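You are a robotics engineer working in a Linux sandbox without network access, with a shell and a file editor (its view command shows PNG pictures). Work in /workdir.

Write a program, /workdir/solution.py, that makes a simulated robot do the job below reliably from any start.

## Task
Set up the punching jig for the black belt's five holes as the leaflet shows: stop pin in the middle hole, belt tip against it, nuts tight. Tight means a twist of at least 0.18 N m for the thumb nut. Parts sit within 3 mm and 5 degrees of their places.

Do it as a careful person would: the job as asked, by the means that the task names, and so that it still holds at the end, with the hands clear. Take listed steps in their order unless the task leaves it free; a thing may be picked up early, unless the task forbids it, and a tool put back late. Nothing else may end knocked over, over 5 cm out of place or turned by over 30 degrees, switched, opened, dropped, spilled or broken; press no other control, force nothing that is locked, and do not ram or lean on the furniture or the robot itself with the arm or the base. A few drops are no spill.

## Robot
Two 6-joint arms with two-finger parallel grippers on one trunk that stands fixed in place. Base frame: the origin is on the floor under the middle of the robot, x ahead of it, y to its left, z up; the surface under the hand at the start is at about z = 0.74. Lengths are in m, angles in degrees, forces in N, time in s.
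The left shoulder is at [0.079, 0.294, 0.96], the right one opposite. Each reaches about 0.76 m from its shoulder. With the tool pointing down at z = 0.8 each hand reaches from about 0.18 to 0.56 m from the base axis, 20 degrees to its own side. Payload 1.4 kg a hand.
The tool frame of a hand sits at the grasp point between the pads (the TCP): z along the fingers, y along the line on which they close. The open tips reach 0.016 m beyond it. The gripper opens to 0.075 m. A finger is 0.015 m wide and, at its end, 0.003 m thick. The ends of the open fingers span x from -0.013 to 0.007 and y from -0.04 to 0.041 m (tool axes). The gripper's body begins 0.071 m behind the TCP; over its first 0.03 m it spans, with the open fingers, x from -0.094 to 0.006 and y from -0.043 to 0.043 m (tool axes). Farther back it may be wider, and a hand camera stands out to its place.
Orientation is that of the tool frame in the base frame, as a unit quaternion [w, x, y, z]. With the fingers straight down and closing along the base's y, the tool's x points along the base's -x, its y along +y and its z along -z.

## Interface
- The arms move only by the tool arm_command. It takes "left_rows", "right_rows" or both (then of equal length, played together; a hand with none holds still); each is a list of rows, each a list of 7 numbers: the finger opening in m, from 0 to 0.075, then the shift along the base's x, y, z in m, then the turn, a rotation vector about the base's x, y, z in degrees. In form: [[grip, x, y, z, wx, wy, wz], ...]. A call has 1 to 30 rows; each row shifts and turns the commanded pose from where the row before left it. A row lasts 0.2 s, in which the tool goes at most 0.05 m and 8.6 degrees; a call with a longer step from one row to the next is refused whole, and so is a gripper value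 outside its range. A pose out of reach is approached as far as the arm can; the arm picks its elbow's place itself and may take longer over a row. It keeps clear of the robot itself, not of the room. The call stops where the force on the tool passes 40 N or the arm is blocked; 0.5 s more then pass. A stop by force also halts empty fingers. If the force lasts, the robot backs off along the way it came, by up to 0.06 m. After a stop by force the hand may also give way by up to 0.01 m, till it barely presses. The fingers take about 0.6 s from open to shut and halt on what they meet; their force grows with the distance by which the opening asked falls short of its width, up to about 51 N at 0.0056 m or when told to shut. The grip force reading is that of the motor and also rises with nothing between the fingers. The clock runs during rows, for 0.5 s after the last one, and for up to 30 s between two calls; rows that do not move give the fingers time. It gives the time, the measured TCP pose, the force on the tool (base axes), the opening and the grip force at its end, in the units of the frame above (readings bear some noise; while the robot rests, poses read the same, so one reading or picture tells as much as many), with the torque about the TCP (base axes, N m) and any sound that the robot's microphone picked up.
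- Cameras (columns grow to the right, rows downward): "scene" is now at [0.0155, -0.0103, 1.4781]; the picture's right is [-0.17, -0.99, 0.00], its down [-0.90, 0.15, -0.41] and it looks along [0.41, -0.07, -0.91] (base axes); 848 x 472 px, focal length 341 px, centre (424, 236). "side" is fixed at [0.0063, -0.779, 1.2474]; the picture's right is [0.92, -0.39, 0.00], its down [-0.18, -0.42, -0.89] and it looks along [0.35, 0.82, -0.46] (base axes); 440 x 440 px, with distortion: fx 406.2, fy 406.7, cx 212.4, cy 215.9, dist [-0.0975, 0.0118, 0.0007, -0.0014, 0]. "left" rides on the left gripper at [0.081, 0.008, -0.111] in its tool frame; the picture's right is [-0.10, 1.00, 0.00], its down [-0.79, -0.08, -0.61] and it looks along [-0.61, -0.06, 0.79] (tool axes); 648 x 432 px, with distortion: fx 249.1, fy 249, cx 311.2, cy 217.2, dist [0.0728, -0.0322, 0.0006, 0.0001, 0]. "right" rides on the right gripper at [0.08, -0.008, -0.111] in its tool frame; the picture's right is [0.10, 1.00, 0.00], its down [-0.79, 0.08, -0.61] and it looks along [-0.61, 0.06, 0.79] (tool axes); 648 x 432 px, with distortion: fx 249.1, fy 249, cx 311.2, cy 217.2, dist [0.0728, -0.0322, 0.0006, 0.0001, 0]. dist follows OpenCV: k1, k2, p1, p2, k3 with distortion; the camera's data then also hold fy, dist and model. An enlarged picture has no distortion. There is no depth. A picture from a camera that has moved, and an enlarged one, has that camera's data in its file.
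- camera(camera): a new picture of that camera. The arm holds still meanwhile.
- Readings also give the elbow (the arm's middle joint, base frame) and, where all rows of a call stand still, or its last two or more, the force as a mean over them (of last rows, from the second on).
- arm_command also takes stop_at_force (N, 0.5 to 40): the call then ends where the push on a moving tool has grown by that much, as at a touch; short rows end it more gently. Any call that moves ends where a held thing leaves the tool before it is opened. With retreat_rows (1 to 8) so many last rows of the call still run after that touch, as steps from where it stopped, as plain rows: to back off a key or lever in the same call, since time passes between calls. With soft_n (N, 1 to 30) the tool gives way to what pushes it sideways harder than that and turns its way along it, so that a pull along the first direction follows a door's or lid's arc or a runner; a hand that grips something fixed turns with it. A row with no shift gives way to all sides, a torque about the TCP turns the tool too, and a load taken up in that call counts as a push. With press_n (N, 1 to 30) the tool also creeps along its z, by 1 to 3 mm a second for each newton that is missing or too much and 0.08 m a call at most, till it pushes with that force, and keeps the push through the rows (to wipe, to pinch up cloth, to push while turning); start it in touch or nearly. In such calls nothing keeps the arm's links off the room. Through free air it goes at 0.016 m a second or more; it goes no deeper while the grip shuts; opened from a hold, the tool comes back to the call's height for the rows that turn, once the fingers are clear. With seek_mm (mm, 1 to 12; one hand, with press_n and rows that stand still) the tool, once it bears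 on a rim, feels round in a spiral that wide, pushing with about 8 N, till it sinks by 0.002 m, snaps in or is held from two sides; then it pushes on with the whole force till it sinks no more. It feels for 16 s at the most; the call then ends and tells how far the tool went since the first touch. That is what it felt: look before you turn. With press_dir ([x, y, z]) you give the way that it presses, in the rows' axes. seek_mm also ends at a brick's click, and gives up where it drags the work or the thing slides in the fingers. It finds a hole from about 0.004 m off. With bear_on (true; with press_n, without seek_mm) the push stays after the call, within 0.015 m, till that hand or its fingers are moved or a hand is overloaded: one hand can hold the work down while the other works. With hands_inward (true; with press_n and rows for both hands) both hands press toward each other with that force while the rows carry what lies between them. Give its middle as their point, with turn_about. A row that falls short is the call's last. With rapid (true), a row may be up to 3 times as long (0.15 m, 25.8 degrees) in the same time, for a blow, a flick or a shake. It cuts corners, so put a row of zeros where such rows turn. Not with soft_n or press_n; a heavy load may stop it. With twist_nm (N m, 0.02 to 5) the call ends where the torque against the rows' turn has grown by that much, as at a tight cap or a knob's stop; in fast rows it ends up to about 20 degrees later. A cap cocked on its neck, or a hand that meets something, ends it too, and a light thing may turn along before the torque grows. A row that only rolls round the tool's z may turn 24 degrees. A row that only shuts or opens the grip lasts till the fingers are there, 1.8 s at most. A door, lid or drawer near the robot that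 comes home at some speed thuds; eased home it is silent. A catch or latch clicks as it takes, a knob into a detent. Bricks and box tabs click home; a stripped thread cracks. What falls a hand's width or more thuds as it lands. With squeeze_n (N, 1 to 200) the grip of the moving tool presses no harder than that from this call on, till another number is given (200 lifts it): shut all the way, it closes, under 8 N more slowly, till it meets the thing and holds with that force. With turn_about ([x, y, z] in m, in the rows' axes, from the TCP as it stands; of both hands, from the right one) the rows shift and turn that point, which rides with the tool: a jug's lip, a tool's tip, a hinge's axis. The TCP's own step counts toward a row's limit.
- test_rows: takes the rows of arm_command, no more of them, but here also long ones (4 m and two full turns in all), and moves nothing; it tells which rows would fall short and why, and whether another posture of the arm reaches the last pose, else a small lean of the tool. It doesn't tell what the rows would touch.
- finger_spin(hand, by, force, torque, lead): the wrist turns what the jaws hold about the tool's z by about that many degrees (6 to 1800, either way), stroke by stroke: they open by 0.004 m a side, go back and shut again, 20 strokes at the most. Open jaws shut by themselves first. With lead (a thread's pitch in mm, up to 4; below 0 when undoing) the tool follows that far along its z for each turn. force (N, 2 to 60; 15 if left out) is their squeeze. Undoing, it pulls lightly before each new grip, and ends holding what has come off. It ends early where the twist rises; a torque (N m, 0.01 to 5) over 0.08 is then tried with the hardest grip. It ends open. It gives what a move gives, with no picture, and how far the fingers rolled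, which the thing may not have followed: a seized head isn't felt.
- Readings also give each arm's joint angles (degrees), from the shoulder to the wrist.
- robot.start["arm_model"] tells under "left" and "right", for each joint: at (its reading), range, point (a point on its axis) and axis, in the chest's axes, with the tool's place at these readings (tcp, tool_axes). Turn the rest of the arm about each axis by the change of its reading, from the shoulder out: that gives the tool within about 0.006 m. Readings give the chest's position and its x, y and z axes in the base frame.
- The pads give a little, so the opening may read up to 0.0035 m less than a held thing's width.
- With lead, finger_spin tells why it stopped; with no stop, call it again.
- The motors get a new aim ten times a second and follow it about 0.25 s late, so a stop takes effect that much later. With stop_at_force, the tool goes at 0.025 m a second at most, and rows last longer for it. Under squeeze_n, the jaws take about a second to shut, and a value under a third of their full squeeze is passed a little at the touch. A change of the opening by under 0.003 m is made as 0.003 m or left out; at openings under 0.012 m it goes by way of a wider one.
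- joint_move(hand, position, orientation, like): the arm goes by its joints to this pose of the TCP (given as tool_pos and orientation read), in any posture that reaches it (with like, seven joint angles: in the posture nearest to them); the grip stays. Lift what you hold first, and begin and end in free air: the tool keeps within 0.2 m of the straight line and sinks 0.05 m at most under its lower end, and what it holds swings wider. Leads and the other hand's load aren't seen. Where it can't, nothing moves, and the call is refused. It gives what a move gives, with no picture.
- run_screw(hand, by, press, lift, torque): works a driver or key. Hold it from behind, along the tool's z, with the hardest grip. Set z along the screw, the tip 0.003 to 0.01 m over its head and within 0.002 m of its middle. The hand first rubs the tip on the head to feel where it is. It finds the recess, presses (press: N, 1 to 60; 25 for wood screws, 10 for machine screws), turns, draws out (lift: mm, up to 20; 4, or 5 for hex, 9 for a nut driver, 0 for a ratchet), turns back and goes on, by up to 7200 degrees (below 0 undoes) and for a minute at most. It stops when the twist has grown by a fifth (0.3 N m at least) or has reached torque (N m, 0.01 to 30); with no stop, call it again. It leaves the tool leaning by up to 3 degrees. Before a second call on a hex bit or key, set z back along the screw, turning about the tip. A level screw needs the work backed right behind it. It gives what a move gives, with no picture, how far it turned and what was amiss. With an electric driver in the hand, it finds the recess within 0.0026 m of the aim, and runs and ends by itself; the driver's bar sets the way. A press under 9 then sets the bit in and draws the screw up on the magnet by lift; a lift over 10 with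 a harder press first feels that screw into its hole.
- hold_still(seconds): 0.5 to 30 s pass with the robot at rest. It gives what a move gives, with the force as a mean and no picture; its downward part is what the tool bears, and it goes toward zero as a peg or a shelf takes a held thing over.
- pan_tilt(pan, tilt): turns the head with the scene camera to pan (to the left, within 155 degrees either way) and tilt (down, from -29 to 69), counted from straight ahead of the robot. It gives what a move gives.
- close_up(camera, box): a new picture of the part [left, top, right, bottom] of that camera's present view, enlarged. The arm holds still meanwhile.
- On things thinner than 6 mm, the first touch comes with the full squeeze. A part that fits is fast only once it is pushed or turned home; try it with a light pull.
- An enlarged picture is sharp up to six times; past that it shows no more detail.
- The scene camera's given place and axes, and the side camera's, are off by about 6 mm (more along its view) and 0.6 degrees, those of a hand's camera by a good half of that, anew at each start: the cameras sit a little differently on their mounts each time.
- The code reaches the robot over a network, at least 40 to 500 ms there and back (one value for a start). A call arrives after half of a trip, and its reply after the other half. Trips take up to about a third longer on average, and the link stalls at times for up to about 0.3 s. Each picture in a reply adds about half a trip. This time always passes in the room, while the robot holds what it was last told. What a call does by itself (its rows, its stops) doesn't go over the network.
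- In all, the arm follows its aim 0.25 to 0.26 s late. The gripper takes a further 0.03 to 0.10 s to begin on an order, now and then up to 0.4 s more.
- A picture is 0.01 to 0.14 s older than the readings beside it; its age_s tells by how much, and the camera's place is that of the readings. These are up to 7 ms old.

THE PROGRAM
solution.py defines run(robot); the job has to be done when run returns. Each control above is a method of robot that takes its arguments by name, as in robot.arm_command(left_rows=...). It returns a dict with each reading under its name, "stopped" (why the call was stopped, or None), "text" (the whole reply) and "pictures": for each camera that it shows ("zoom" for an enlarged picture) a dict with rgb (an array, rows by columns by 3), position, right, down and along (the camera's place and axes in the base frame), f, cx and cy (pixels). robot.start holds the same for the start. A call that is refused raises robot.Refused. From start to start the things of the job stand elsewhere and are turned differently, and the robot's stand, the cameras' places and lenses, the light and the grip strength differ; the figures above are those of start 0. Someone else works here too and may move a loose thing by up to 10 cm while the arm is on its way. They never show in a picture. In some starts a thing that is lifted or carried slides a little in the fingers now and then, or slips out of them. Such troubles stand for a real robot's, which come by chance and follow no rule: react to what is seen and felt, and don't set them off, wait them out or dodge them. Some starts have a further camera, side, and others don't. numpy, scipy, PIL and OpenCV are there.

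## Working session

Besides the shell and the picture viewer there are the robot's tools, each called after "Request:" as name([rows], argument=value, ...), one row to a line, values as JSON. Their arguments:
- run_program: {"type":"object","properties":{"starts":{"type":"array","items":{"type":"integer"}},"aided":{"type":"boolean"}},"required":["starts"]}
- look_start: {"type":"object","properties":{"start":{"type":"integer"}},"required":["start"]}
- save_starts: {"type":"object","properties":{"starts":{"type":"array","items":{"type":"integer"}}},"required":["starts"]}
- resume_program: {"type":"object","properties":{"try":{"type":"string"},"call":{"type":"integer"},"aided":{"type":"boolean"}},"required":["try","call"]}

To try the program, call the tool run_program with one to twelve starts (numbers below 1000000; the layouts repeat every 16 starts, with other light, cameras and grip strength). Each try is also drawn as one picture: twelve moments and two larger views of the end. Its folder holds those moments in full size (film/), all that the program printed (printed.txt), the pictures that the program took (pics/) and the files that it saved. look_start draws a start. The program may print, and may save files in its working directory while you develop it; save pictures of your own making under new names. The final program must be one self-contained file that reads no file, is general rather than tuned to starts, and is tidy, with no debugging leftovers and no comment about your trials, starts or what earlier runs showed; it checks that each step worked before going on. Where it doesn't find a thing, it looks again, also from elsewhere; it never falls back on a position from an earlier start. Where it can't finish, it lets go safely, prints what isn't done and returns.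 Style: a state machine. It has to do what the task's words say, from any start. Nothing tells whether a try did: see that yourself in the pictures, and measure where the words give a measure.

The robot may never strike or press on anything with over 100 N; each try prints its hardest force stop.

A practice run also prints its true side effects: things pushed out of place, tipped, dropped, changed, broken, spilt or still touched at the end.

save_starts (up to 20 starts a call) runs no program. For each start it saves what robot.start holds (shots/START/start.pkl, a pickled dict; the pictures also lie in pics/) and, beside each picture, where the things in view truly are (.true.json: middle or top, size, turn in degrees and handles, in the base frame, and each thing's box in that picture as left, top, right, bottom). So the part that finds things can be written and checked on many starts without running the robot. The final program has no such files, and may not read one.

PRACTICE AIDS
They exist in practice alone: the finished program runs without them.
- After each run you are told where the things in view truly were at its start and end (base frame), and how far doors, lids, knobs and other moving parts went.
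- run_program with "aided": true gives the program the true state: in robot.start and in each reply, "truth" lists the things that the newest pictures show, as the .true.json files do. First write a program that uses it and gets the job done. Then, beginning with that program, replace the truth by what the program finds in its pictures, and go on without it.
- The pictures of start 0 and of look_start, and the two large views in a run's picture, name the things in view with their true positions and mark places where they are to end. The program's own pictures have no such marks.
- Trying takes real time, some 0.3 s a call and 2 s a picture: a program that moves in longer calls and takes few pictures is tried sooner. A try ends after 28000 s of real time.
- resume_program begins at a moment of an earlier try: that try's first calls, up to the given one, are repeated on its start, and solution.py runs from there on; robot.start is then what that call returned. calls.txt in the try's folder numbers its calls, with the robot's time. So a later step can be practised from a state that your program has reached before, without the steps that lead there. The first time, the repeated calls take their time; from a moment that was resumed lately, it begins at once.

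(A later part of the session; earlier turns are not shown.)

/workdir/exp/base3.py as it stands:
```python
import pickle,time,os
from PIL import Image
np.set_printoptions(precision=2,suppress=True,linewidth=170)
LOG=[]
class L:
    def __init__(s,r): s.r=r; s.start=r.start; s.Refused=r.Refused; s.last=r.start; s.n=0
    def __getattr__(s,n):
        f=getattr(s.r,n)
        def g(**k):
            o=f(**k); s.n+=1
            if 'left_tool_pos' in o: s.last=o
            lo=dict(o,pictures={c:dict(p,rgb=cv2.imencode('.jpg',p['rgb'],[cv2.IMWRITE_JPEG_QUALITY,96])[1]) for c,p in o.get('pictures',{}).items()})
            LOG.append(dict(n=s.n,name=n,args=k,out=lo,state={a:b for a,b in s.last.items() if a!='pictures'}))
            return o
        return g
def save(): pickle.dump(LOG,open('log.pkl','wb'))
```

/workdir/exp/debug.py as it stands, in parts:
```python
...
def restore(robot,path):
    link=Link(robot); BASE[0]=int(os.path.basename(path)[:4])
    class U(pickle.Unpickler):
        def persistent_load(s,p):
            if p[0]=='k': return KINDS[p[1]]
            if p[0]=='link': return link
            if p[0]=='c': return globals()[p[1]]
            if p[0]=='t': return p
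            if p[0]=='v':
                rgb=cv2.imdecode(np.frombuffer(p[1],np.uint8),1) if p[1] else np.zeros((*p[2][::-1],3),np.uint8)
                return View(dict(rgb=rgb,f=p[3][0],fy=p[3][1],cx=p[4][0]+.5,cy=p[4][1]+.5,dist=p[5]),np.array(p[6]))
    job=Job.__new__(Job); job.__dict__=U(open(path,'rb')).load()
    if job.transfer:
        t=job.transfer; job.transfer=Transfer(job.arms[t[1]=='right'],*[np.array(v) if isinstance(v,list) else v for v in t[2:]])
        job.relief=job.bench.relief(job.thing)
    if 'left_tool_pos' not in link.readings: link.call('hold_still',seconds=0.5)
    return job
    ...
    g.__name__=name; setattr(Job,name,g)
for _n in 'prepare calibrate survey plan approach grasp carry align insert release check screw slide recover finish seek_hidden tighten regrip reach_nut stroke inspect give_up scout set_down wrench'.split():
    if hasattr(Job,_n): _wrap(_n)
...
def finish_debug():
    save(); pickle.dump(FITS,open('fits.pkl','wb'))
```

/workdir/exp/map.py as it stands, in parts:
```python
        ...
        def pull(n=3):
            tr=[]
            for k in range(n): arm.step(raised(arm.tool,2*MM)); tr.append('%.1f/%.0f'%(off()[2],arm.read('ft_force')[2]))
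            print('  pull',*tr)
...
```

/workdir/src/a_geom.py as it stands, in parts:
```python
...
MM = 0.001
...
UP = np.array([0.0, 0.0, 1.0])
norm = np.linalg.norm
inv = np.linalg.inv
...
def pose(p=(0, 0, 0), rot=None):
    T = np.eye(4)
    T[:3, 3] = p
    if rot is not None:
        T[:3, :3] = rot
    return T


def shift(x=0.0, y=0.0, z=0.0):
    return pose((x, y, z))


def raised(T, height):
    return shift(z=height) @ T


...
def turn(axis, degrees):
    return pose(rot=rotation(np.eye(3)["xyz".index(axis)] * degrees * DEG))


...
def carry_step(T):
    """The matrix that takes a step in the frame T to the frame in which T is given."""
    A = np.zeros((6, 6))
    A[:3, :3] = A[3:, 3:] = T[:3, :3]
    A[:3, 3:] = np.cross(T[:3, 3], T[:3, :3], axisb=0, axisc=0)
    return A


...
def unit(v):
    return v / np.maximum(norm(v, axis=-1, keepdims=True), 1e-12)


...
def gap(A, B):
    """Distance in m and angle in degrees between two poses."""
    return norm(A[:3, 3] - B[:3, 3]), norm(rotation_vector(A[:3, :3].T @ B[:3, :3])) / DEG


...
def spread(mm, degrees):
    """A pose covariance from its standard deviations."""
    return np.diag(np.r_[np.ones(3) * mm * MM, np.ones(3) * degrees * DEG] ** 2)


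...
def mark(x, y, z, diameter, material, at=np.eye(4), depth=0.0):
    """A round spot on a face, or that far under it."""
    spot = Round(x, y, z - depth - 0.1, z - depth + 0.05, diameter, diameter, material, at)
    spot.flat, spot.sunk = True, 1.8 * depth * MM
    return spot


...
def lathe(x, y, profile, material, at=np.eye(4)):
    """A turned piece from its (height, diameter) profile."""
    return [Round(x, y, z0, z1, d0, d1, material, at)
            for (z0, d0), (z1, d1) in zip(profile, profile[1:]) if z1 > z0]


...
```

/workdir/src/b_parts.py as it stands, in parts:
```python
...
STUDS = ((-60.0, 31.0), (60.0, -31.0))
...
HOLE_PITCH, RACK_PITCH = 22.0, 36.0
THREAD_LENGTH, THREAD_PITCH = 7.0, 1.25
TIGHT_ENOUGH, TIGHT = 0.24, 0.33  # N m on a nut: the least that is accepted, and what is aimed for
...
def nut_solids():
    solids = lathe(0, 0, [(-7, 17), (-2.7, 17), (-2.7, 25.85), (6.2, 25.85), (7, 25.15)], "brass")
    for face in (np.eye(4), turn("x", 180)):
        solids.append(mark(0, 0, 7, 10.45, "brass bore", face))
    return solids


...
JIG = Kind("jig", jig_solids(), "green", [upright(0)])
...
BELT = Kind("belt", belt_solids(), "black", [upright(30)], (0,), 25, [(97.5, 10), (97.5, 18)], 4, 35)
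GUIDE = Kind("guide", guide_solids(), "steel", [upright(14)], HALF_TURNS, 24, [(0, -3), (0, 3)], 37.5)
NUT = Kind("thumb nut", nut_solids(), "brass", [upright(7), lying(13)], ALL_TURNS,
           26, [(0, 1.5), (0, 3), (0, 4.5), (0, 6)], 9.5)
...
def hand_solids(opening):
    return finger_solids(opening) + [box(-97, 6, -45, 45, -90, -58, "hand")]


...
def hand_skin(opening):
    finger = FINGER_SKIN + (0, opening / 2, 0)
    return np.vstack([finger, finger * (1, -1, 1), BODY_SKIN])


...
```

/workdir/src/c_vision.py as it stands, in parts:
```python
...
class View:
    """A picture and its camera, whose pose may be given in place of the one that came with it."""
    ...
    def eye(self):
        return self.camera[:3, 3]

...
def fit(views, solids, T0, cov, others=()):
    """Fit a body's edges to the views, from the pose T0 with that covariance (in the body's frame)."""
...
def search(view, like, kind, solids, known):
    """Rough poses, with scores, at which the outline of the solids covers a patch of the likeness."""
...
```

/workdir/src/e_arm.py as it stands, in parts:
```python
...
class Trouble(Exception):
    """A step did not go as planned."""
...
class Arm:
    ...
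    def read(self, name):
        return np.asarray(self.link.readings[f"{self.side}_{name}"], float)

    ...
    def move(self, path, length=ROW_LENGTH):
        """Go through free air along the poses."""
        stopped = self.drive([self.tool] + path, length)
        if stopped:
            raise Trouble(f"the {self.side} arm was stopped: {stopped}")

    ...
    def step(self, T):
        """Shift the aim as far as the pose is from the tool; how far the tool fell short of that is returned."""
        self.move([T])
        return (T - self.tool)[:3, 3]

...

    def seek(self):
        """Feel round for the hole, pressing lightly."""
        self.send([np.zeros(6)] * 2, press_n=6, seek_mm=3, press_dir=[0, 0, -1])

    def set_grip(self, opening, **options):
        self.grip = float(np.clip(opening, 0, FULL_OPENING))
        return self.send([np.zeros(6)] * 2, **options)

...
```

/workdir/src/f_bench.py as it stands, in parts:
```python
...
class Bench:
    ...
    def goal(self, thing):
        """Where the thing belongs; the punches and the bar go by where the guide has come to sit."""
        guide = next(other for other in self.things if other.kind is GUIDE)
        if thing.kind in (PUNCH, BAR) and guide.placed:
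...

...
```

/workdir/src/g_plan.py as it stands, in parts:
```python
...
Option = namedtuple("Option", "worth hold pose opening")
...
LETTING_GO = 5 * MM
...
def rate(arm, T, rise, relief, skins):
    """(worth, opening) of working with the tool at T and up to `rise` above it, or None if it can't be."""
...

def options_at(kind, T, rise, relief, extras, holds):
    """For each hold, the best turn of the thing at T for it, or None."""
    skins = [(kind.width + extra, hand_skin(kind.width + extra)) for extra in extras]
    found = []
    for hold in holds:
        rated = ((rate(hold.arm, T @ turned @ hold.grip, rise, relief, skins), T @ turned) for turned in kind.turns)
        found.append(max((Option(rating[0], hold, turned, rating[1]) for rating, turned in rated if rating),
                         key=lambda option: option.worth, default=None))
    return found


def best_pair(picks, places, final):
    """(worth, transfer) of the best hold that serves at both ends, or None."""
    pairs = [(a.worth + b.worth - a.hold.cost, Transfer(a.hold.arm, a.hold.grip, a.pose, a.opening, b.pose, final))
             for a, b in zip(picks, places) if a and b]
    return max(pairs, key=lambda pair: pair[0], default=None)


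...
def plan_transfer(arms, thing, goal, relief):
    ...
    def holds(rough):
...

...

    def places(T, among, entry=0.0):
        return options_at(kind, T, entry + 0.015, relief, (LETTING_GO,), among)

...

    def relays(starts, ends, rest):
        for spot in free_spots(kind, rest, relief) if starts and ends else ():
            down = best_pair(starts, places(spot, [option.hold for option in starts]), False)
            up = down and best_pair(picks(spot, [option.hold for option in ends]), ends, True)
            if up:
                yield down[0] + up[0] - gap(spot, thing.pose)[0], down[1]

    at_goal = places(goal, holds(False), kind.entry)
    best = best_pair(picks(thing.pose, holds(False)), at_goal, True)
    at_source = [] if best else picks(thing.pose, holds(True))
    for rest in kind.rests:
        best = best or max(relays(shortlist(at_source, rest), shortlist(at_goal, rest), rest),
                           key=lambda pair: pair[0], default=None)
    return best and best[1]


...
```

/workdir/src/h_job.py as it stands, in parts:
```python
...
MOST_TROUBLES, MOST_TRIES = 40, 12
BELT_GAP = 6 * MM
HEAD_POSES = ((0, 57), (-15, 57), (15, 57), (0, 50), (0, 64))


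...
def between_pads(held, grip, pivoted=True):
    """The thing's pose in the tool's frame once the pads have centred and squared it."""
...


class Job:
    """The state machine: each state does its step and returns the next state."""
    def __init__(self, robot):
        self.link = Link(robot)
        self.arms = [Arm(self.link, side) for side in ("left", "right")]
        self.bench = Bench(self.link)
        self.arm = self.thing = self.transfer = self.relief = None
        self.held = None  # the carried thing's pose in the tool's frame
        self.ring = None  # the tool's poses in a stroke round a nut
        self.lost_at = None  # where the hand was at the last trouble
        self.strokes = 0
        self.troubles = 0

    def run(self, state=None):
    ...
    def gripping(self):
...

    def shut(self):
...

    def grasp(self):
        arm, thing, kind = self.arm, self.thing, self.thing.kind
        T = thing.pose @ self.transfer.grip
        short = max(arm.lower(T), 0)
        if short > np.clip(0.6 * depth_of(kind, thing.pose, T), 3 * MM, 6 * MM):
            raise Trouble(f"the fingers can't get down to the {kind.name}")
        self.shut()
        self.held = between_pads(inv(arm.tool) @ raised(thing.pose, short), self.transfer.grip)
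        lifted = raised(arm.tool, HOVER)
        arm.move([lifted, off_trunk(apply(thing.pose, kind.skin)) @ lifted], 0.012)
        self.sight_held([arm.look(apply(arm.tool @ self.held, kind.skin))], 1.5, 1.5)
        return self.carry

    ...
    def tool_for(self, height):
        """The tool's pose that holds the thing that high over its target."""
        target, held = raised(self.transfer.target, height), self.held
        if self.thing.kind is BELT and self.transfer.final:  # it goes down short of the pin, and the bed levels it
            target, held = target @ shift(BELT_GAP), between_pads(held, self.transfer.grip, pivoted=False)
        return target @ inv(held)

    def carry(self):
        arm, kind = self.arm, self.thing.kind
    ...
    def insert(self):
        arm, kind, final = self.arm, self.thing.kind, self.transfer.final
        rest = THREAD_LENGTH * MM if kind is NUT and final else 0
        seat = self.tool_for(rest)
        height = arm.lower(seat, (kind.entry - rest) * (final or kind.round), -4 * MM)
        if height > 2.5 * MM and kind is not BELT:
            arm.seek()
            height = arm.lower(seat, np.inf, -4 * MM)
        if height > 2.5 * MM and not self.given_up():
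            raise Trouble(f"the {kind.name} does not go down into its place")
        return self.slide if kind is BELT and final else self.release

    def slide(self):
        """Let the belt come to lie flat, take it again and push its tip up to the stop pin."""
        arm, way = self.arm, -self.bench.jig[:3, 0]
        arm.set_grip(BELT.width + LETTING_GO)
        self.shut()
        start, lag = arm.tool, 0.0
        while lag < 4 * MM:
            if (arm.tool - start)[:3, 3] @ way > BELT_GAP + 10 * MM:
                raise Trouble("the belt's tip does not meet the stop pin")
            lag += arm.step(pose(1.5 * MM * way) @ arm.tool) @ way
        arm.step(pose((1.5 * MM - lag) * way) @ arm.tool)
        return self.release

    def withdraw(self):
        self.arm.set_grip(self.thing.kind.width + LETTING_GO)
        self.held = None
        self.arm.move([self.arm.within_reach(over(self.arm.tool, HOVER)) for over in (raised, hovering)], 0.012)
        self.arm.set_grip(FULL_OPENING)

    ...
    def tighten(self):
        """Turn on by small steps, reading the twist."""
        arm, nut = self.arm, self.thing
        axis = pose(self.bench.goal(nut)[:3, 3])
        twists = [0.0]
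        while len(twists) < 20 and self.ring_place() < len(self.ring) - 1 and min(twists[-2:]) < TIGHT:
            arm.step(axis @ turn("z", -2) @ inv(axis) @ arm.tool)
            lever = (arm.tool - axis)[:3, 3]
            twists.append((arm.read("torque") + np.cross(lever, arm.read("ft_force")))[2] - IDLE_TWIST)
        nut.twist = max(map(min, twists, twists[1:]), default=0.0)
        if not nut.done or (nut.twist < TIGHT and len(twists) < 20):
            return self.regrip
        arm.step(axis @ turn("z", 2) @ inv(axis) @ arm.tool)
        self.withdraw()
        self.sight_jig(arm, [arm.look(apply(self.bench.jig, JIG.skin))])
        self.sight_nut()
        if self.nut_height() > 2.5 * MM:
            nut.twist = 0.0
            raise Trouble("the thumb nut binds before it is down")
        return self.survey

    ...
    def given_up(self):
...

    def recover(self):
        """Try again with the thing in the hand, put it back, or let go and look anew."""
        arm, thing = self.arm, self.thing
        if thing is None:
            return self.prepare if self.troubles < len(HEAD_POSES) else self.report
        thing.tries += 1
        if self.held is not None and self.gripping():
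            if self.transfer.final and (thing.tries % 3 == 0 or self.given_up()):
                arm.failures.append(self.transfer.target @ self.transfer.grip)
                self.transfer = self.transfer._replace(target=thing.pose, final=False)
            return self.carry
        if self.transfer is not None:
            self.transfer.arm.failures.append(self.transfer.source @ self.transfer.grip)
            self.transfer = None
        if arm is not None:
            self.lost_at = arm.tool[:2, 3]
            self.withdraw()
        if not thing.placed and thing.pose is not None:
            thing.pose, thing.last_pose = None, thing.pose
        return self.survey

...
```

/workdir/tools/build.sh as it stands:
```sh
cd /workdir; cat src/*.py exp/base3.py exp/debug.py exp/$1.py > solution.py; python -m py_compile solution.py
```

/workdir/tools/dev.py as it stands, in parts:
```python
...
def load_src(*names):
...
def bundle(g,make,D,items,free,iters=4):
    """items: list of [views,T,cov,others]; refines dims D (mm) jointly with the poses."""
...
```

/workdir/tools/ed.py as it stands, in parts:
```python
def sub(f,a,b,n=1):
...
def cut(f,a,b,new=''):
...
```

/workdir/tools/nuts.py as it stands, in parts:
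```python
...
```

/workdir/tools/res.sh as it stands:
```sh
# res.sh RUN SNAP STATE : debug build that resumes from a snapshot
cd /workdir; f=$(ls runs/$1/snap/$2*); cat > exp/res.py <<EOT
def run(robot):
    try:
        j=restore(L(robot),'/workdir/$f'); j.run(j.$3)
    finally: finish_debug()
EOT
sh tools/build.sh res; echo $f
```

View /tmp/m.png

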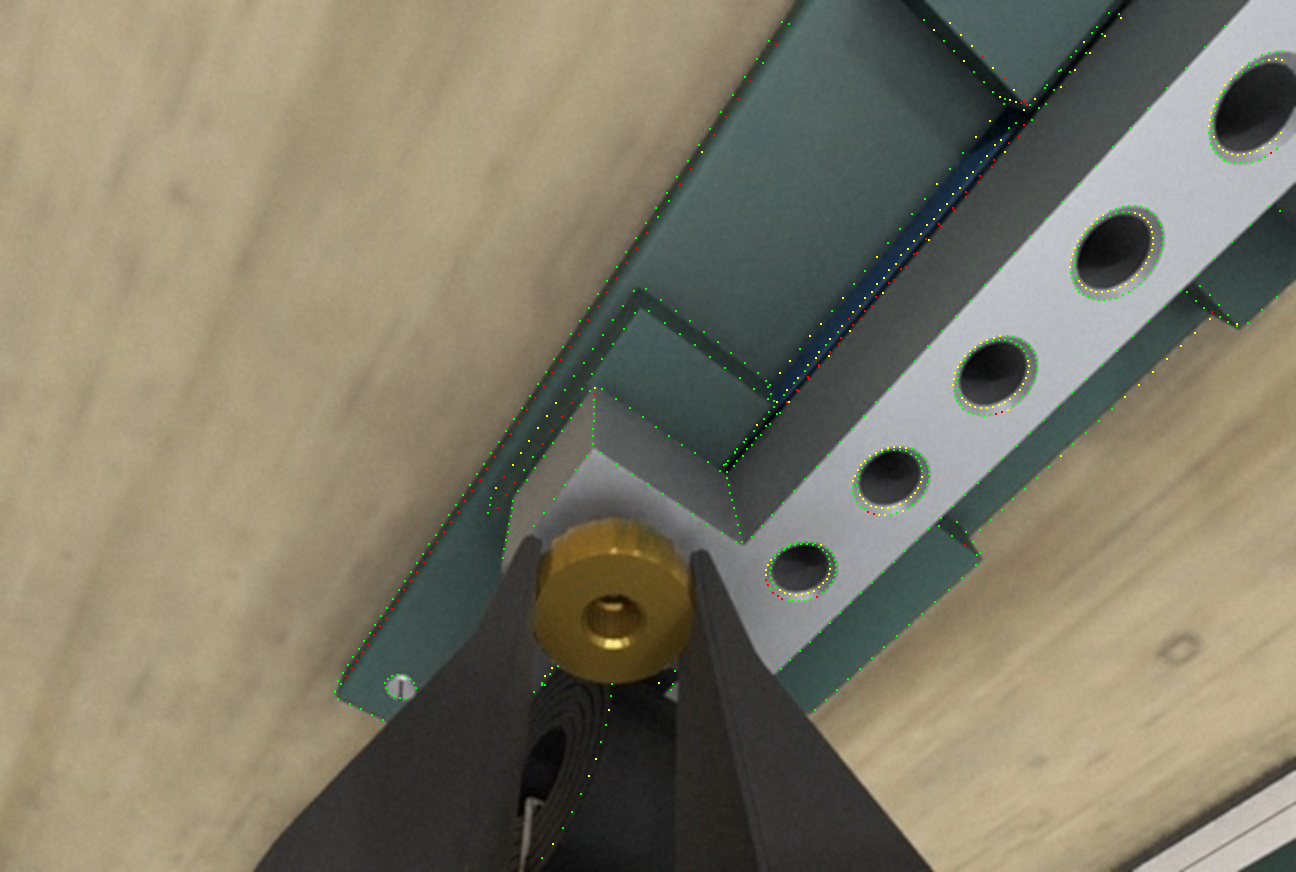

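```bash
cd /workdir && for r in 022 023 024; do echo == $r; cat runs/${r}_start104/printed.txt | cut -c1-170; done; python tools/nuts.py 018 020 021 | cut -c1-170
```

```text
== 022
before [0.03 1.05 0.36] F [2.3 0.  3. ] t 888.7
clock: 906.1
left_tool_pos: [0.1552, 0.5524, 0.9804]
left_orientation: [-0.014, -0.508, 0.861, -0.012]
left_ft_force: [-0.5, 0.6, -0.2]
left_mean force: [0.05, -0.2, -0.05]
left_torque: [0.04, -0.03, -0.01]
left_grip_width: 0.075
left_gripper_force: 0.1
left_joint angles: [-68.2, 10.9, 0.0, 93.0, 78.3, 89.9, -7.2]
left_elbow: [0
after [-1.46  1.18 -0.16] F [3.9 0.4 7.8] t 906.1
-0.0013717297418355257
lowered [-1.79  1.42 -0.95] F [-0.5 -1.4  8.4] t 910.9
the thumb nut does not sit right
== 023
before [0.03 1.05 0.36] F [2.3 0.  3. ] t 888.7
  seen foot off [-0.12  1.11  0.45] axis [-0.02 -0.03 57.3 ]
after [-0.2   1.2   0.52] F [-2.7 -1.8  2.4] t 894.4
  seen foot off [-0.07  1.14  0.4 ] axis [ 0.08 -0.21 57.3 ]
-0.0003185090954662684
lowered [-0.89  1.75  0.27] F [-1.6 -1.9  4.9] t 902.0
the thumb nut does not sit right
== 024
(0, 0) up 3.0 F-1.0 0.1,0.1,1.6/0 0.1,0.0,0.4/2 0.1,-0.2,0.2/3 -0.3,0.3,-0.0/6
(0, 1) up 2.2 F-2.0 0.1,1.2,1.8/0 0.3,0.9,0.4/2 0.3,0.9,0.4/2 0.0,1.3,0.2/4 0.1,1.1,-0.1/8
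(0, -1) up 2.0 F-1.4 0.2,-1.2,1.7/0 0.4,-1.2,1.3/0 1.1,-1.9,-0.9/2 1.0,-1.5,-1.3/4 1.1,-1.6,-1.6/5 0.7,-1.2,-1.8/8
(1, 0) up -0.7 F-0.2 0.8,-0.3,-1.3/2 0.8,-0.3,-1.5/4 0.7,-0.1,-1.9/8 0.7,-0.1,-1.9/8
(-1, 0) up -0.7 F-1.1 -0.6,0.2,-1.2/4 -0.6,0.0,-1.6/9 -0.7,0.1,-1.9/11 -0.7,0.1,-2.0/10
(0, -2) up -0.6 F0.3 0.5,-2.0,-1.7/7 0.0,-1.6,-2.2/8 -0.1,-1.3,-2.5/9 0.0,-1.6,-2.5/11
(2, 0) up -1.1 F1.0 1.2,-0.3,-1.8/7 1.3,-0.3,-2.0/9 1.2,-0.2,-2.3/12 0.8,-0.1,-2.6/13
(-2, 0) up -1.6 F2.1 -1.3,0.3,-2.3/10 -1.3,0.6,-2.4/10 -1.0,0.7,-2.5/12 -0.9,0.4,-2.8/14
(1, 1) up -1.6 F6.3 -0.5,0.8,-2.6/12 -0.5,0.6,-2.9/14 -0.5,0.7,-3.2/16 -0.5,0.7,-3.5/16
(-1, -1) up -2.2 F6.6 -0.6,-0.6,-2.9/13 -0.6,-0.7,-3.0/15 -0.8,-0.5,-3.2/16 -0.9,-0.5,-3.5/17
(1, -1) up -2.0 F8.2 0.2,-0.7,-3.3/13 0.4,-1.0,-3.3/14 0.2,-0.8,-3.8/16 -0.0,-0.7,-4.0/20
(-1, 1) up -2.8 F9.2 -1.0,0.7,-3.4/16 -1.1,0.9,-3.8/19 -1.0,0.8,-4.1/20 -1.2,0.7,-4.2/24
(0, 2) up -3.1 F14.0 -0.6,1.6,-3.6/18 -0.6,1.0,-4.0/18 -0.8,1.0,-4.2/22 -0.8,1.1,-4.5/23
(0, 0) up -3.4 F14.6 -0.0,-0.1,-4.1/18 -0.2,0.2,-4.4/20 -0.3,0.2,-4.6/22 -0.2,0.0,-4.9/24
018_start1   384  ok   -1.6 off [-1.04  0.83 -0.65]  F [-1.4 -1.3  5. ]   [-3.7 -1.8  0.5]   q0.67 [ 0.28 -0.31 -0.69
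018_start1   550  BAD  0.0 off [-0.6  -0.07  0.41]   F [-1.5 -0.8  6. ]   [-0.7 -1.   4. ]   q0.54 [-2.96  0.82 -0.4 
018_start1   621  ok   -0.9 off [-0.05  0.66 -0.78]  F [-0.6 -0.4  4.4]   [-2.7 -1.2  3.4]   q0.67 [ 0.54 -0.49 -0.57
018_start10  361  ok   -1.6 off [ 0.17 -0.95 -0.91]  F [1.7 0.1 4.9]      [-2.1 -1.  -2.1]   q0.72 [ 0.06 -0.96 -1.26
018_start10  577  ok   -0.0 off [ 0.14 -1.23  0.53]  F [-1.2  0.6  3.9]   [1.2 1.9 0.7]      q0.59 [-0.31  0.    0.72
018_start13  410  ok   -1.2 off [ 0.67  0.52 -0.74]  F [4.  2.1 5. ]      [2.4 1.  0.6]      q0.71 [ 0.66  0.12 -0.33
018_start13  589  ok   -1.4 off [ 0.1  -0.28 -1.22]  F [-2.2 -1.1  5. ]   [ 2.8 -0.2  4.7]   q0.70 [ 0.11  0.44  1.45
018_start15  331  ok   -1.8 off [ 1.62  1.49 -1.47]  F [4.1 1.9 4.5]      [1.8 1.8 2.6]      q0.75 [ 0.72  1.12 -1.14
018_start15  528  ok   -1.7 off [-0.39  0.71 -1.51]  F [3.9 1.1 5.8]      [2.1 0.5 4.4]      q0.71 [-0.28  0.86  0.39
018_start3   321  ok   -1.2 off [-0.32 -0.22 -0.81]  F [3.9 0.6 6.8]      [1.7 1.  4.3]      q0.74 [-0.08 -0.53  0.15
018_start3   453  ok   -1.4 off [-0.12 -0.1  -1.08]  F [-1.1 -1.1  6.5]   [-1.  -0.5  3.1]   q0.73 [-0.31 -0.29  0.63
018_start4   342  ok   -0.9 off [ 0.07 -0.54 -0.37]  F [3.1 1.4 4.6]      [ 0.  -0.7 -0.4]   q0.72 [ 0.19 -0.41  0.09
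018_start4   506  ok   -0.6 off [ 0.19 -0.32 -0.09]  F [-1.2  2.5  5.3]   [-1.7 -2.2  0.6]   q0.60 [ 0.01 -0.12  0.12
018_start7   617  ok   -1.4 off [ 0.08 -0.76 -1.12]  F [ 2.1 -0.6  8.1]   [-2.8  0.4  3.2]   q0.76 [ 0.02 -0.71 -0.23
018_start7   778  ok   -2.1 off [-0.46 -0.21 -1.56]  F [1.6 0.2 6.8]      [3.2 1.5 3.8]      q0.70 [ 0.23 -0.43  0.03
020_start6   395  ok   -1.7 off [ 0.09 -0.06 -1.51]  F [-1.8 -0.9  4.4]   [-4.7 -3.2  0.6]   q0.74 [ 0.31 -0.84 -0.44
020_start6   551  BAD  -0.7 off [-0.87  0.37 -0.21]  F [-0.1 -1.3  9.7]   [-1.1 -1.6  3.2]   q0.58 [-2.74  2.24  1.12
020_start6   600  ok   -0.2 off [-1.06 -0.53  0.24]  F [ 0.1 -0.6  4.1]   [-1.9 -0.3  0.8]   q0.69 [-0.05 -0.19  0.17
021_start100 383  ok   -1.8 off [ 0.41 -0.57 -1.21]  F [-2.  -1.8  4.3]   [-1.8 -1.6 -0.5]   q0.74 [ 0.22 -0.44 -0.18
021_start100 532  ok   -0.3 off [ 0.89 -1.13  0.56]  F [-0.8  4.2  7.7]   [0.4 2.6 1.9]      q0.52 [ 0.29 -0.4   1.03
021_start101 348  ok   -2.3 off [ 0.56 -0.52 -1.8 ]  F [1.  0.4 4.8]      [-5.  -3.2 -1.1]   q0.76 [ 0.09 -0.43  0.14
021_start101 490  ok   -1.6 off [-0.03 -0.28 -1.48]  F [ 0.9 -0.3  6.5]   [-0.8 -1.2  3.2]   q0.72 [-0.04 -0.3   0.3 
021_start102 331  ok   -1.1 off [ 0.14 -0.26 -0.88]  F [3.3 1.8 5.8]      [2.  0.2 3.8]      q0.76 [ 0.17 -0.6  -0.12
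021_start102 478  ok   -1.7 off [ 0.19 -0.38 -1.52]  F [-1.3 -2.6  7.5]   [-1.3 -0.5  5.9]   q0.70 [ 0.22 -0.35  0.32
021_start103 377  ok   -1.2 off [ 0.51 -0.3  -0.61]  F [-1.7  0.2  5. ]   [-1.6 -0.5  0. ]   q0.73 [ 0.17 -0.33  0.16
021_start103 516  ok   -2.0 off [ 0.33 -0.29 -1.72]  F [ 0.2 -1.4  8.1]   [-0.2 -1.   4. ]   q0.70 [ 0.5  -0.57 -0.41
021_start104 341  ok   -1.3 off [ 0.29 -1.13 -0.37]  F [-0.6  0.4  4.7]   [1.8 2.4 1.8]      q0.56 [ 0.21 -0.36  0.  
021_start104 493  BAD  0.2 off [-0.07  1.05  0.56]   F [1.7 1.  5.9]      [2.2 0.3 4. ]      q0.12 [-0.93 -2.45  0.47
021_start104 560  BAD  -4.1 off [-2.36  2.06 -4.14]  F [0.9 0.9 0.3]      [-0.1 -0.3  1. ]   q0.08 [ 1.46 -3.    1.86
021_start105 341  ok   -2.4 off [-0.72  0.2  -1.68]  F [1.2 2.4 5.1]      [ 0.2 -0.6  0.2]   q0.72 [ 0.29 -0.34  0.48
021_start105 508  ok   -1.4 off [-0.02  0.15 -1.03]  F [0.8 0.3 7.8]      [1.5 1.3 3.8]      q0.70 [ 0.57 -0.69 -0.16
021_start106 323  ok   -1.8 off [ 0.2 -1.  -1.5]     F [2.2 2.  4.5]      [1.4 1.3 1.6]      q0.73 [ 0.09 -0.97 -0.91
021_start107 390  ok   -1.8 off [-0.31 -0.38 -1.  ]  F [0.6 1.8 5.5]      [-3.5 -3.4  0.2]   q0.73 [ 0.07 -0.18  0.18
021_start107 544  ok   -1.5 off [-0.41  0.26 -1.09]  F [1.5 0.4 4.6]      [-0.8 -1.3  0.3]   q0.68 [ 0.37 -0.29 -0.14
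021_start108 344  ok   -3.2 off [-0.03 -1.09 -2.6 ]  F [0.9 2.4 6.2]      [-3.8 -3.4  0.9]   q0.70 [ 0.65  0.24  0.82
021_start108 528  BAD  0.7 off [-0.53  1.16  1.03]   F [3.4 0.1 6.8]      [-0.9 -0.9  3.5]   q0.10 [-2.36  0.57 -0.39
021_start108 577  BAD  0.1 off [-0.21  0.55  0.32]   F [3.  1.5 6.6]      [-1.3 -0.1  1.4]   q0.54 [-1.99  1.91  0.17
021_start108 627  ok   -0.9 off [ 0.35 -0.51 -0.71]  F [2.  0.5 4.8]      [-2.  -1.5  1.1]   q0.68 [ 0.37 -0.71  0.43
021_start109 362  ok   -1.1 off [ 0.86 -0.28 -0.55]  F [1.4 0.  5.1]      [1.3 0.2 1.3]      q0.72 [ 0.52 -0.34 -0.29
021_start109 557  ok   -1.6 off [ 0.4  -0.62 -1.49]  F [ 0.5 -0.5  6. ]   [3.  0.7 4.5]      q0.67 [ 0.21  0.31  1.02
021_start110 329  ok   -2.5 off [ 0.12 -0.4  -1.97]  F [-0.7 -0.9  5.8]   [0.8 0.1 2.6]      q0.75 [ 0.36 -0.69 -0.5 
021_start110 504  ok   0.5 off [ 0.59 -0.92  1.14]   F [1.4 3.7 5.4]      [-1.4 -2.9 -0.4]   q0.51 [ 0.08 -0.37  1.13
021_start111 340  ok   -2.2 off [ 1.91  1.03 -1.5 ]  F [3.7 2.9 5.4]      [-0.5  0.5 -0.4]   q0.72 [ 0.99  1.08 -0.66
021_start111 536  ok   -1.2 off [ 0.04  1.02 -1.  ]  F [2.6 0.4 7.4]      [2.7 0.4 5. ]      q0.69 [ 0.35 -0.09  0.6 
```

```bash
cd /workdir && cat > /tmp/h3.py <<'E'
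import sys,re; sys.path.insert(0,'/workdir/tools')
from dev import *
g=load_src(); globals().update(g)
np.set_printoptions(precision=2,suppress=True,linewidth=170)
if not os.path.exists('/tmp/nut.pkl'):
  D=[]
  for d in sorted(glob.glob('/workdir/runs/021_*')+glob.glob('/workdir/runs/018_*')+glob.glob('/workdir/runs/020_*')):
    if not os.path.exists(d+'/log.pkl') or not os.path.exists(d+'/fits.pkl'): continue
    try: L=pickle.load(open(d+'/log.pkl','rb')); F={f['n']:f for f in pickle.load(open(d+'/fits.pkl','rb'))}
    except Exception: continue
    run=os.path.basename(d); T=open(d+'/debug.txt').read().split('\n'); state=''
    for i,l in enumerate(T):
        if '==' in l: state=l.split('==')[1].split()[0]
        m=re.search(r'fit (\d+) H nut q(\S+)',l)
        if m and float(m[2])>0.5 and state in('check','tighten','regrip','align','approach','grasp'):
            f=F[int(m[1])]; ps=[]
            for c,cam in f['cams']:
                p=list(L[c-1]['out']['pictures'].values())[0]
                if p['rgb'].ndim==3: p=dict(p,rgb=cv2.imencode('.jpg',p['rgb'],[cv2.IMWRITE_JPEG_QUALITY,97])[1])
                ps.append((p,cam))
            st=L[c-1]['state']; hand=[T_ for n,k,T_ in f['others'] if n=='hand' and k>2][0]; jig=[T_ for n,k,T_ in f['others'] if n=='jig'][0]
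            side=min(('left','right'),key=lambda s:np.linalg.norm(np.array(st[s+'_tool_pos'])-hand[:3,3]))
            D.append(dict(run=run,state=state,call=c,ps=ps,T0=f['T0'],T=f['fit'][0],hand=hand,jig=jig,open=st[side+'_grip_width'],side=side))
    del L
  pickle.dump(D,open('/tmp/nut.pkl','wb'))
D=pickle.load(open('/tmp/nut.pkl','rb'))
def others(d,opening=None):
    return [(hand_solids(opening or d['open']),d['hand']),(JIG.solids,d['jig']),(GUIDE.solids,d['jig']@shift(z=0.0381))]
def views(d): return [View(dict(p,rgb=cv2.imdecode(p['rgb'],1)),cam) for p,cam in d['ps']]
def stud(d,h): return min((d['jig']@shift(x*MM,y*MM,(59.1+h)*MM) for x,y in STUDS),key=lambda T:gap(T,d['T'])[0])
def axes(d,T):
    ray=unit(T[:3,3]-d['ps'][0][1][:3,3]); side=unit(np.cross(UP,ray)); return np.array([ray,np.cross(ray,side),side])
if __name__=='__main__':
  import collections; print(collections.Counter(d['state'] for d in D))
  for state,h in (('tighten',0),('check',7)):
    R=[]
    for d in [d for d in D if d['state']==state]:
        T=stud(d,h); v=views(d); f=fit(v,NUT.solids,T,spread(3,0.01),others(d)); f=fit(v,NUT.solids,f.pose,spread(5,0.01),others(d))
        e=(f.pose-T)[:3,3]*1e3; R.append([*axes(d,T)@e,*d['jig'][:3,:3].T@e,np.sign((inv(d['jig'])@T)[0,3]),f.quality])
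    R=np.array(R); print(state,len(R),'along, up-perp, side | jig xyz: median',np.median(R,0),'sd',R.std(0))
    for s in (-1,1): print('   stud',s,np.median(R[R[:,6]==s],0))
E
python /tmp/h3.py
```

```text
Counter({'regrip': 100, 'align': 81, 'approach': 69, 'check': 34, 'tighten': 32, 'grasp': 31})
tighten 32 along, up-perp, side | jig xyz: median [ 1.05  0.1  -0.05 -0.04  0.54 -0.95 -1.    0.74] sd [0.71 0.18 0.13 0.5  0.32 0.59 1.   0.04]
   stud -1 [ 1.8   0.16 -0.    0.59  0.87 -1.43 -1.    0.74]
   stud 1 [ 0.62 -0.02 -0.08 -0.14  0.26 -0.59  1.    0.74]
check 34 along, up-perp, side | jig xyz: median [ 0.41  0.36  0.01  0.39  0.18 -0.28  0.    0.71] sd [1.1  0.62 0.57 0.75 0.81 0.84 1.   0.08]
   stud -1 [ 1.    0.4  -0.06  0.55  0.3  -0.55 -1.    0.73]
   stud 1 [-0.49  0.2   0.1   0.18  0.09  0.38  1.    0.67]
```

```bash
cd /workdir && cat > /tmp/h4.py <<'E'
exec(open('/tmp/h3.py').read().split("if __name__")[0])
def make(P):
    solids = lathe(0, 0, [(-7, 17), (P['zb'], 17), (P['zb'], P['Db']), (P['zc'], P['Dk']), (P['zt'], P['Dt'])], "brass")
    solids.append(mark(0, 0, P['zt'], P['bore'], "brass bore"))
    return solids
P0=dict(zb=-2.7,Db=25.85,Dk=25.85,zc=6.2,zt=7,Dt=25.15,bore=10.45)
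def test(P):
    S=make(P)
    for state,h,op in (('tighten',0,None),('check',7.5,None)):
        R=[]
        for d in [d for d in D if d['state']==state]:
            T=stud(d,h); v=views(d); f=fit(v,S,T,spread(3,0.01),others(d)); f=fit(v,S,f.pose,spread(5,0.01),others(d))
            R.append([*axes(d,T)@(f.pose-T)[:3,3]*1e3,f.quality])
        R=np.array(R); print(state,np.median(R,0),'sd',R.std(0))
    for state in ('regrip','align'):
        R=[]
        for d in [d for d in D if d['state']==state][::3]:
            T=d['T']; v=views(d); r=[]
            for op in (None,0.0245) if state=='regrip' else (None,):
                f=fit(v,S,T,spread(3,0.01),others(d,op)); f=fit(v,S,f.pose,spread(5,0.01),others(d,op)); r+=[*axes(d,T)@(f.pose-T)[:3,3]*1e3,f.quality]
            R.append(r)
        R=np.array(R); print(state,np.median(R,0),'sd',R.std(0), (R[:,4]-R[:,0]).mean() if state=='regrip' else '')
if __name__=='__main__':
    test(P0)
    items=[]
    for d in [d for d in D if d['state']=='tighten']:
        T=stud(d,0); A=carry_step(pose(rot=T[:3,:3].T)); ax=axes(d,T); C=np.zeros((6,6)); C[:3,:3]=ax.T@np.diag(np.array([0.001,0.3,0.3])**2*1e-6)@ax; C[3:,3:]=np.eye(3)*1e-10
        items.append([views(d),T,A@C@A.T,others(d)])
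    P=bundle(g,make,dict(P0),items,['zb','Db','Dk','Dt','bore'],3)
    test(P)
E
time python /tmp/h4.py
```

```text
tighten [ 1.05  0.1  -0.05  0.74] sd [0.71 0.18 0.13 0.04]
check [0.87 0.15 0.01 0.71] sd [1.09 0.61 0.57 0.07]
regrip [ 0.06  0.   -0.    0.71  0.19  0.01  0.    0.79] sd [1.79 0.09 0.24 0.05 2.24 0.12 0.21 0.06] 0.15692242411738716
align [ 0.01 -0.    0.    0.82] sd [0.05 0.   0.   0.08] 
0 [0.69 0.82] [0.57 0.68] {'zb': -2.63, 'Db': 25.75, 'Dk': 25.83, 'Dt': 25.04, 'bore': 10.37}
1 [0.73 0.75] [0.61 0.68] {'zb': -2.61, 'Db': 25.71, 'Dk': 25.81, 'Dt': 24.98, 'bore': 10.35}
2 [0.74 0.71] [0.62 0.62] {'zb': -2.59, 'Db': 25.69, 'Dk': 25.81, 'Dt': 24.95, 'bore': 10.35}
tighten [ 0.05  0.07 -0.03  0.75] sd [0.56 0.18 0.13 0.05]
check [-0.09  0.11  0.    0.71] sd [0.86 0.6  0.56 0.08]
regrip [-1.08 -0.03 -0.    0.74 -0.93 -0.02  0.    0.79] sd [0.26 0.22 0.02 0.07 2.39 0.12 0.21 0.06] 0.46871371756298447
align [-1.01 -0.02  0.01  0.83] sd [0.31 0.02 0.02 0.09] 
real	2m8.980s
user	1m52.443s
sys	0m4.946s
```

```bash
cd /workdir && python - <<'E'
import glob,re,collections
S=collections.defaultdict(list)
for f in sorted(glob.glob('runs/018_*/debug.txt')+glob.glob('runs/020_*/debug.txt')+glob.glob('runs/021_*/debug.txt')):
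    L=open(f).read().split('\n'); cur=None
    for l in L:
        if '==' in l:
            if cur and len(cur[1])>1: print(f.split('/')[1],cur)
            if cur and cur[1]: S[cur[0]].append(cur[1][0])
            cur=[l.split('insert ')[1].split(' t=')[0],[],l.split()[0]] if '== insert' in l else None
        elif cur and 'lower ->' in l: cur[1].append(float(l.split('->')[1].split()[0]))
import numpy as np
for k,v in S.items(): print(k,len(v),np.percentile(v,[0,10,50,90,100]).round(1))
E
```

```text
021_start107 ['stop pin', [7.7, -0.0], '204']
pad 20 [-2.2 -1.3 -0.6  0.2  1.4]
stop pin 32 [-2.2 -1.8 -0.4  1.3  7.7]
belt 20 [-2.5 -1.7 -0.9 -0.1  0.4]
guide 21 [-0.8 -0.5 -0.2  1.   1.5]
thumb nut 44 [-4.1 -2.3 -1.4  0.   0.7]
punch 88 [-2.2 -1.7 -1.3 -0.3  1.9]
striking bar 17 [-2.  -1.9 -1.4 -0.4  0.1]
```

```bash
cd /workdir && cat > /tmp/e5.py <<'E'
import sys; sys.path.insert(0,'/workdir/tools')
from ed import *
sub('src/b_parts.py','[(-7, 17), (-2.7, 17), (-2.7, 25.85), (6.2, 25.85), (7, 25.15)]','[(-7, 17), (-2.6, 17), (-2.6, 25.7), (6.2, 25.8), (7, 24.95)]')
sub('src/b_parts.py','mark(0, 0, 7, 10.45,','mark(0, 0, 7, 10.35,')
sub('src/b_parts.py','THREAD_LENGTH, THREAD_PITCH = 7.0, 1.25','THREAD_LENGTH, THREAD_PITCH = 7.5, 1.25\nFIRST_TURN = 30  # degrees by which a nut is started on its thread before it is let go')
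sub('src/e_arm.py','''    def seek(self):''','''    def feel(self, way, most, firm):
        """Whether, within `most` along the way, the tool is held so that it lags `firm` behind its aim."""
        start, lag = self.tool, 0.0
        while lag < firm and (self.tool - start)[:3, 3] @ way < most:
            lag += self.step(pose(1.5 * MM * way) @ self.tool) @ way
        self.step(pose((1.5 * MM - lag) * way) @ self.tool)
        return lag >= firm

    def seek(self):''')
cut('src/g_plan.py','def options_at','def best_pair','''def options_at(kind, T, rise, relief, extras, holds, then_turned=0):
    """For each hold, the best turn of the thing at T for it, or None. It may have to be turned on, clockwise."""
    skins = [(kind.width + extra, hand_skin(kind.width + extra)) for extra in extras]
    onward = range(then_turned * len(kind.turns) // 360 + 1)
    found = []
    for hold in holds:
        ratings = [rate(hold.arm, T @ turned @ hold.grip, rise, relief, skins) for turned in kind.turns]
        options = [Option(min(ratings[k - n][0] for n in onward), hold, T @ turned, ratings[k][1])
                   for k, turned in enumerate(kind.turns) if all(ratings[k - n] for n in onward)]
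        found.append(max(options, key=lambda option: option.worth, default=None))
    return found


''')
sub('src/g_plan.py','''    def places(T, among, entry=0.0):
        return options_at(kind, T, entry + 0.015, relief, (LETTING_GO,), among)''','''    def places(T, among, entry=0.0, then_turned=0):
        return options_at(kind, T, entry + 0.015, relief, (LETTING_GO,), among, then_turned)''')
sub('src/g_plan.py','places(goal, holds(False), kind.entry)','places(goal, holds(False), kind.entry, FIRST_TURN * (kind is NUT))')
H='src/h_job.py'
sub(H,'BELT_GAP = 6 * MM\n','BELT_GAP = 6 * MM\nAIMS = np.array([0, 1.2, -1.2]) * MM  # shifts along the camera\'s view for the attempts with one grasp\n')
sub(H,'''        self.strokes = 0
        self.troubles = 0
''','''        self.misses = 0  # failed attempts to put the carried thing in its place
        self.strokes = 0
        self.troubles = 0
''')
sub(H,'''        self.held = between_pads(inv(arm.tool) @ raised(thing.pose, short), self.transfer.grip)
''','''        self.held, self.misses = between_pads(inv(arm.tool) @ raised(thing.pose, short), self.transfer.grip), 0
''')
sub(H,'''            target, held = target @ shift(BELT_GAP), between_pads(held, self.transfer.grip, pivoted=False)
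        return target @ inv(held)
''','''            target, held = target @ shift(BELT_GAP), between_pads(held, self.transfer.grip, pivoted=False)
        T = target @ inv(held)
        return pose(AIMS[self.misses % len(AIMS)] * unit(np.cross(UP, T[:3, 1]))) @ T
''')
sub(H,'''        return self.slide if kind is BELT and final else self.release
''','''        return {BELT: self.slide, NUT: self.start_thread}.get(kind, self.release) if final else self.release
''')
cut(H,'''        arm, way = self.arm, -self.bench.jig[:3, 0]''','    def withdraw','''        self.arm.set_grip(BELT.width + LETTING_GO)
        self.shut()
        if not self.arm.feel(-self.bench.jig[:3, 0], BELT_GAP + 10 * MM, 4 * MM):
            raise Trouble("the belt's tip does not meet the stop pin")
        return self.release

    def round_stud(self, degrees):
        """The tool's pose, turned clockwise round the nut's stud."""
        axis = pose(self.bench.goal(self.thing)[:3, 3])
        return axis @ turn("z", -degrees) @ inv(axis) @ self.arm.tool

    def start_thread(self):
        """Give the nut its first turn under a light press, and try it with a light pull."""
        self.arm.move([raised(self.round_stud(FIRST_TURN * k / 5), -MM) for k in range(1, 6)])
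        if not (self.gripping() and self.arm.feel(UP, 4.5 * MM, 8 * MM)):
            raise Trouble("the thumb nut does not catch the thread")
        return self.release

''')
sub(H,'''        axis = pose(self.bench.goal(nut)[:3, 3])
        twists = [0.0]''','''        twists = [0.0]''')
sub(H,'''            arm.step(axis @ turn("z", -2) @ inv(axis) @ arm.tool)
            lever = (arm.tool - axis)[:3, 3]''','''            arm.step(self.round_stud(2))
            lever = (arm.tool - self.bench.goal(nut))[:3, 3]''')
sub(H,'arm.step(axis @ turn("z", 2) @ inv(axis) @ arm.tool)','arm.step(self.round_stud(-2))')
sub(H,'''            if self.transfer.final and (thing.tries % 3 == 0 or self.given_up()):
''','''            self.misses += 1
            if self.transfer.final and (self.misses >= len(AIMS) or self.given_up()):
                self.misses = 0
''')
sub('exp/debug.py',"scout set_down wrench","scout start_thread")
sub('exp/debug.py',"    if job.transfer:\n","    job.__dict__.setdefault('misses',0)\n    if job.transfer:\n")
E
python /tmp/e5.py && sh tools/res.sh 021_start104 0493 align && cat runs/021_start104/calls.txt | sed -n 488,496p | cut -c1-150
```

```text
runs/021_start104/snap/0493_insert.pkl
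488 876.7 s close_up
489 877.1 s close_up
490 879.1 s arm_command
491 880.2 s arm_command
492 880.5 s close_up
493 880.9 s close_up
494 882.6 s arm_command
495 883.9 s arm_command
496 885.1 s arm_command
```

```bash
cd /workdir && sed -i 's/AIMS = np.array(\[0, 1.2, -1.2\])/AIMS = np.array([0, -1.2, 1.2])/' src/h_job.py && cat > exp/t1.py <<'E'
def run(robot):
    global AIMS
    AIMS=np.array([2.5,-3.0,0])*MM
    try:
        j=restore(L(robot),'/workdir/runs/021_start104/snap/0493_insert.pkl')
        Job.reach_nut=lambda self: None
        j.run(j.carry)
    finally: finish_debug()
E
sh tools/build.sh t1
```

```text
(no output)
```

Request:
resume_program(try="021_start104", call=493)

```text
start 104: the program ran to its end; ended at 948 s after 56 calls; force stops 0; side effects: none; picture: runs/026_start104/film.png
truly, at the start (base frame, m): punching pad middle [0.56, 0.069, 0.745], turned -90.0 degrees; stop pin middle [0.418, -0.22, 0.754], turned 76.0 degrees; pointed belt blank middle [0.269, -0.053, 0.77], turned -112.0 degrees; punch guide middle [0.388, 0.225, 0.754], turned -91.0 degrees; drive punch middle [0.52, -0.233, 0.782], turned -90.0 degrees; drive punch middle [0.52, -0.269, 0.782], turned -90.0 degrees; drive punch middle [0.52, -0.305, 0.782], turned -90.0 degrees; drive punch middle [0.52, -0.341, 0.782], turned -90.0 degrees; drive punch middle [0.52, -0.377, 0.782], turned -90.0 degrees; striking bar middle [0.576, 0.319, 0.749], turned 56.0 degrees; thumb nut middle [0.393, -0.339, 0.747], turned -40.0 degrees; thumb nut middle [0.323, -0.283, 0.747], turned -72.0 degrees; leather washer middle [0.335, 0.433, 0.745], turned -90.0 degrees; leather washer middle [0.41, 0.433, 0.745], turned -90.0 degrees; brass pommel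 middle [0.485, 0.433, 0.749], turned -90.0 degrees; leather washer middle [0.335, 0.497, 0.745], turned -90.0 degrees
truly, at the end (base frame, m): punching pad middle [0.445, -0.02, 0.755], turned -90.0 degrees; stop pin middle [0.445, 0.094, 0.765], turned 2.0 degrees; pointed belt blank middle [0.445, -0.04, 0.79], turned -90.0 degrees; punch guide middle [0.445, -0.021, 0.778], turned -90.0 degrees; drive punch middle [0.52, -0.233, 0.782], turned -90.0 degrees; drive punch middle [0.52, -0.269, 0.782], turned -90.0 degrees; drive punch middle [0.52, -0.305, 0.782], turned -90.0 degrees; drive punch middle [0.52, -0.341, 0.782], turned -90.0 degrees; drive punch middle [0.52, -0.377, 0.782], turned -90.0 degrees; striking bar middle [0.576, 0.319, 0.749], turned 56.0 degrees; thumb nut middle [0.414, -0.08, 0.806], turned -132.0 degrees; thumb nut middle [0.476, 0.04, 0.799], turned 46.0 degrees; leather washer middle [0.335, 0.561, 0.745], turned -90.0 degrees; leather washer middle [0.335, 0.625, 0.745], turned -90.0 degrees; leather washer middle [0.335, 0.497, 0.745], turned -90.0 degrees; punching leaflet middle [0.734, -0.047, 0.873], turned -89.0 degrees
truly, parts that move: brass buckle prong turns from 0 (shut) to 75 (open) degrees: -0 at the start, -0 to -0 on the way, -0 at the end
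start_thread: the thumb nut does not catch the thread
```

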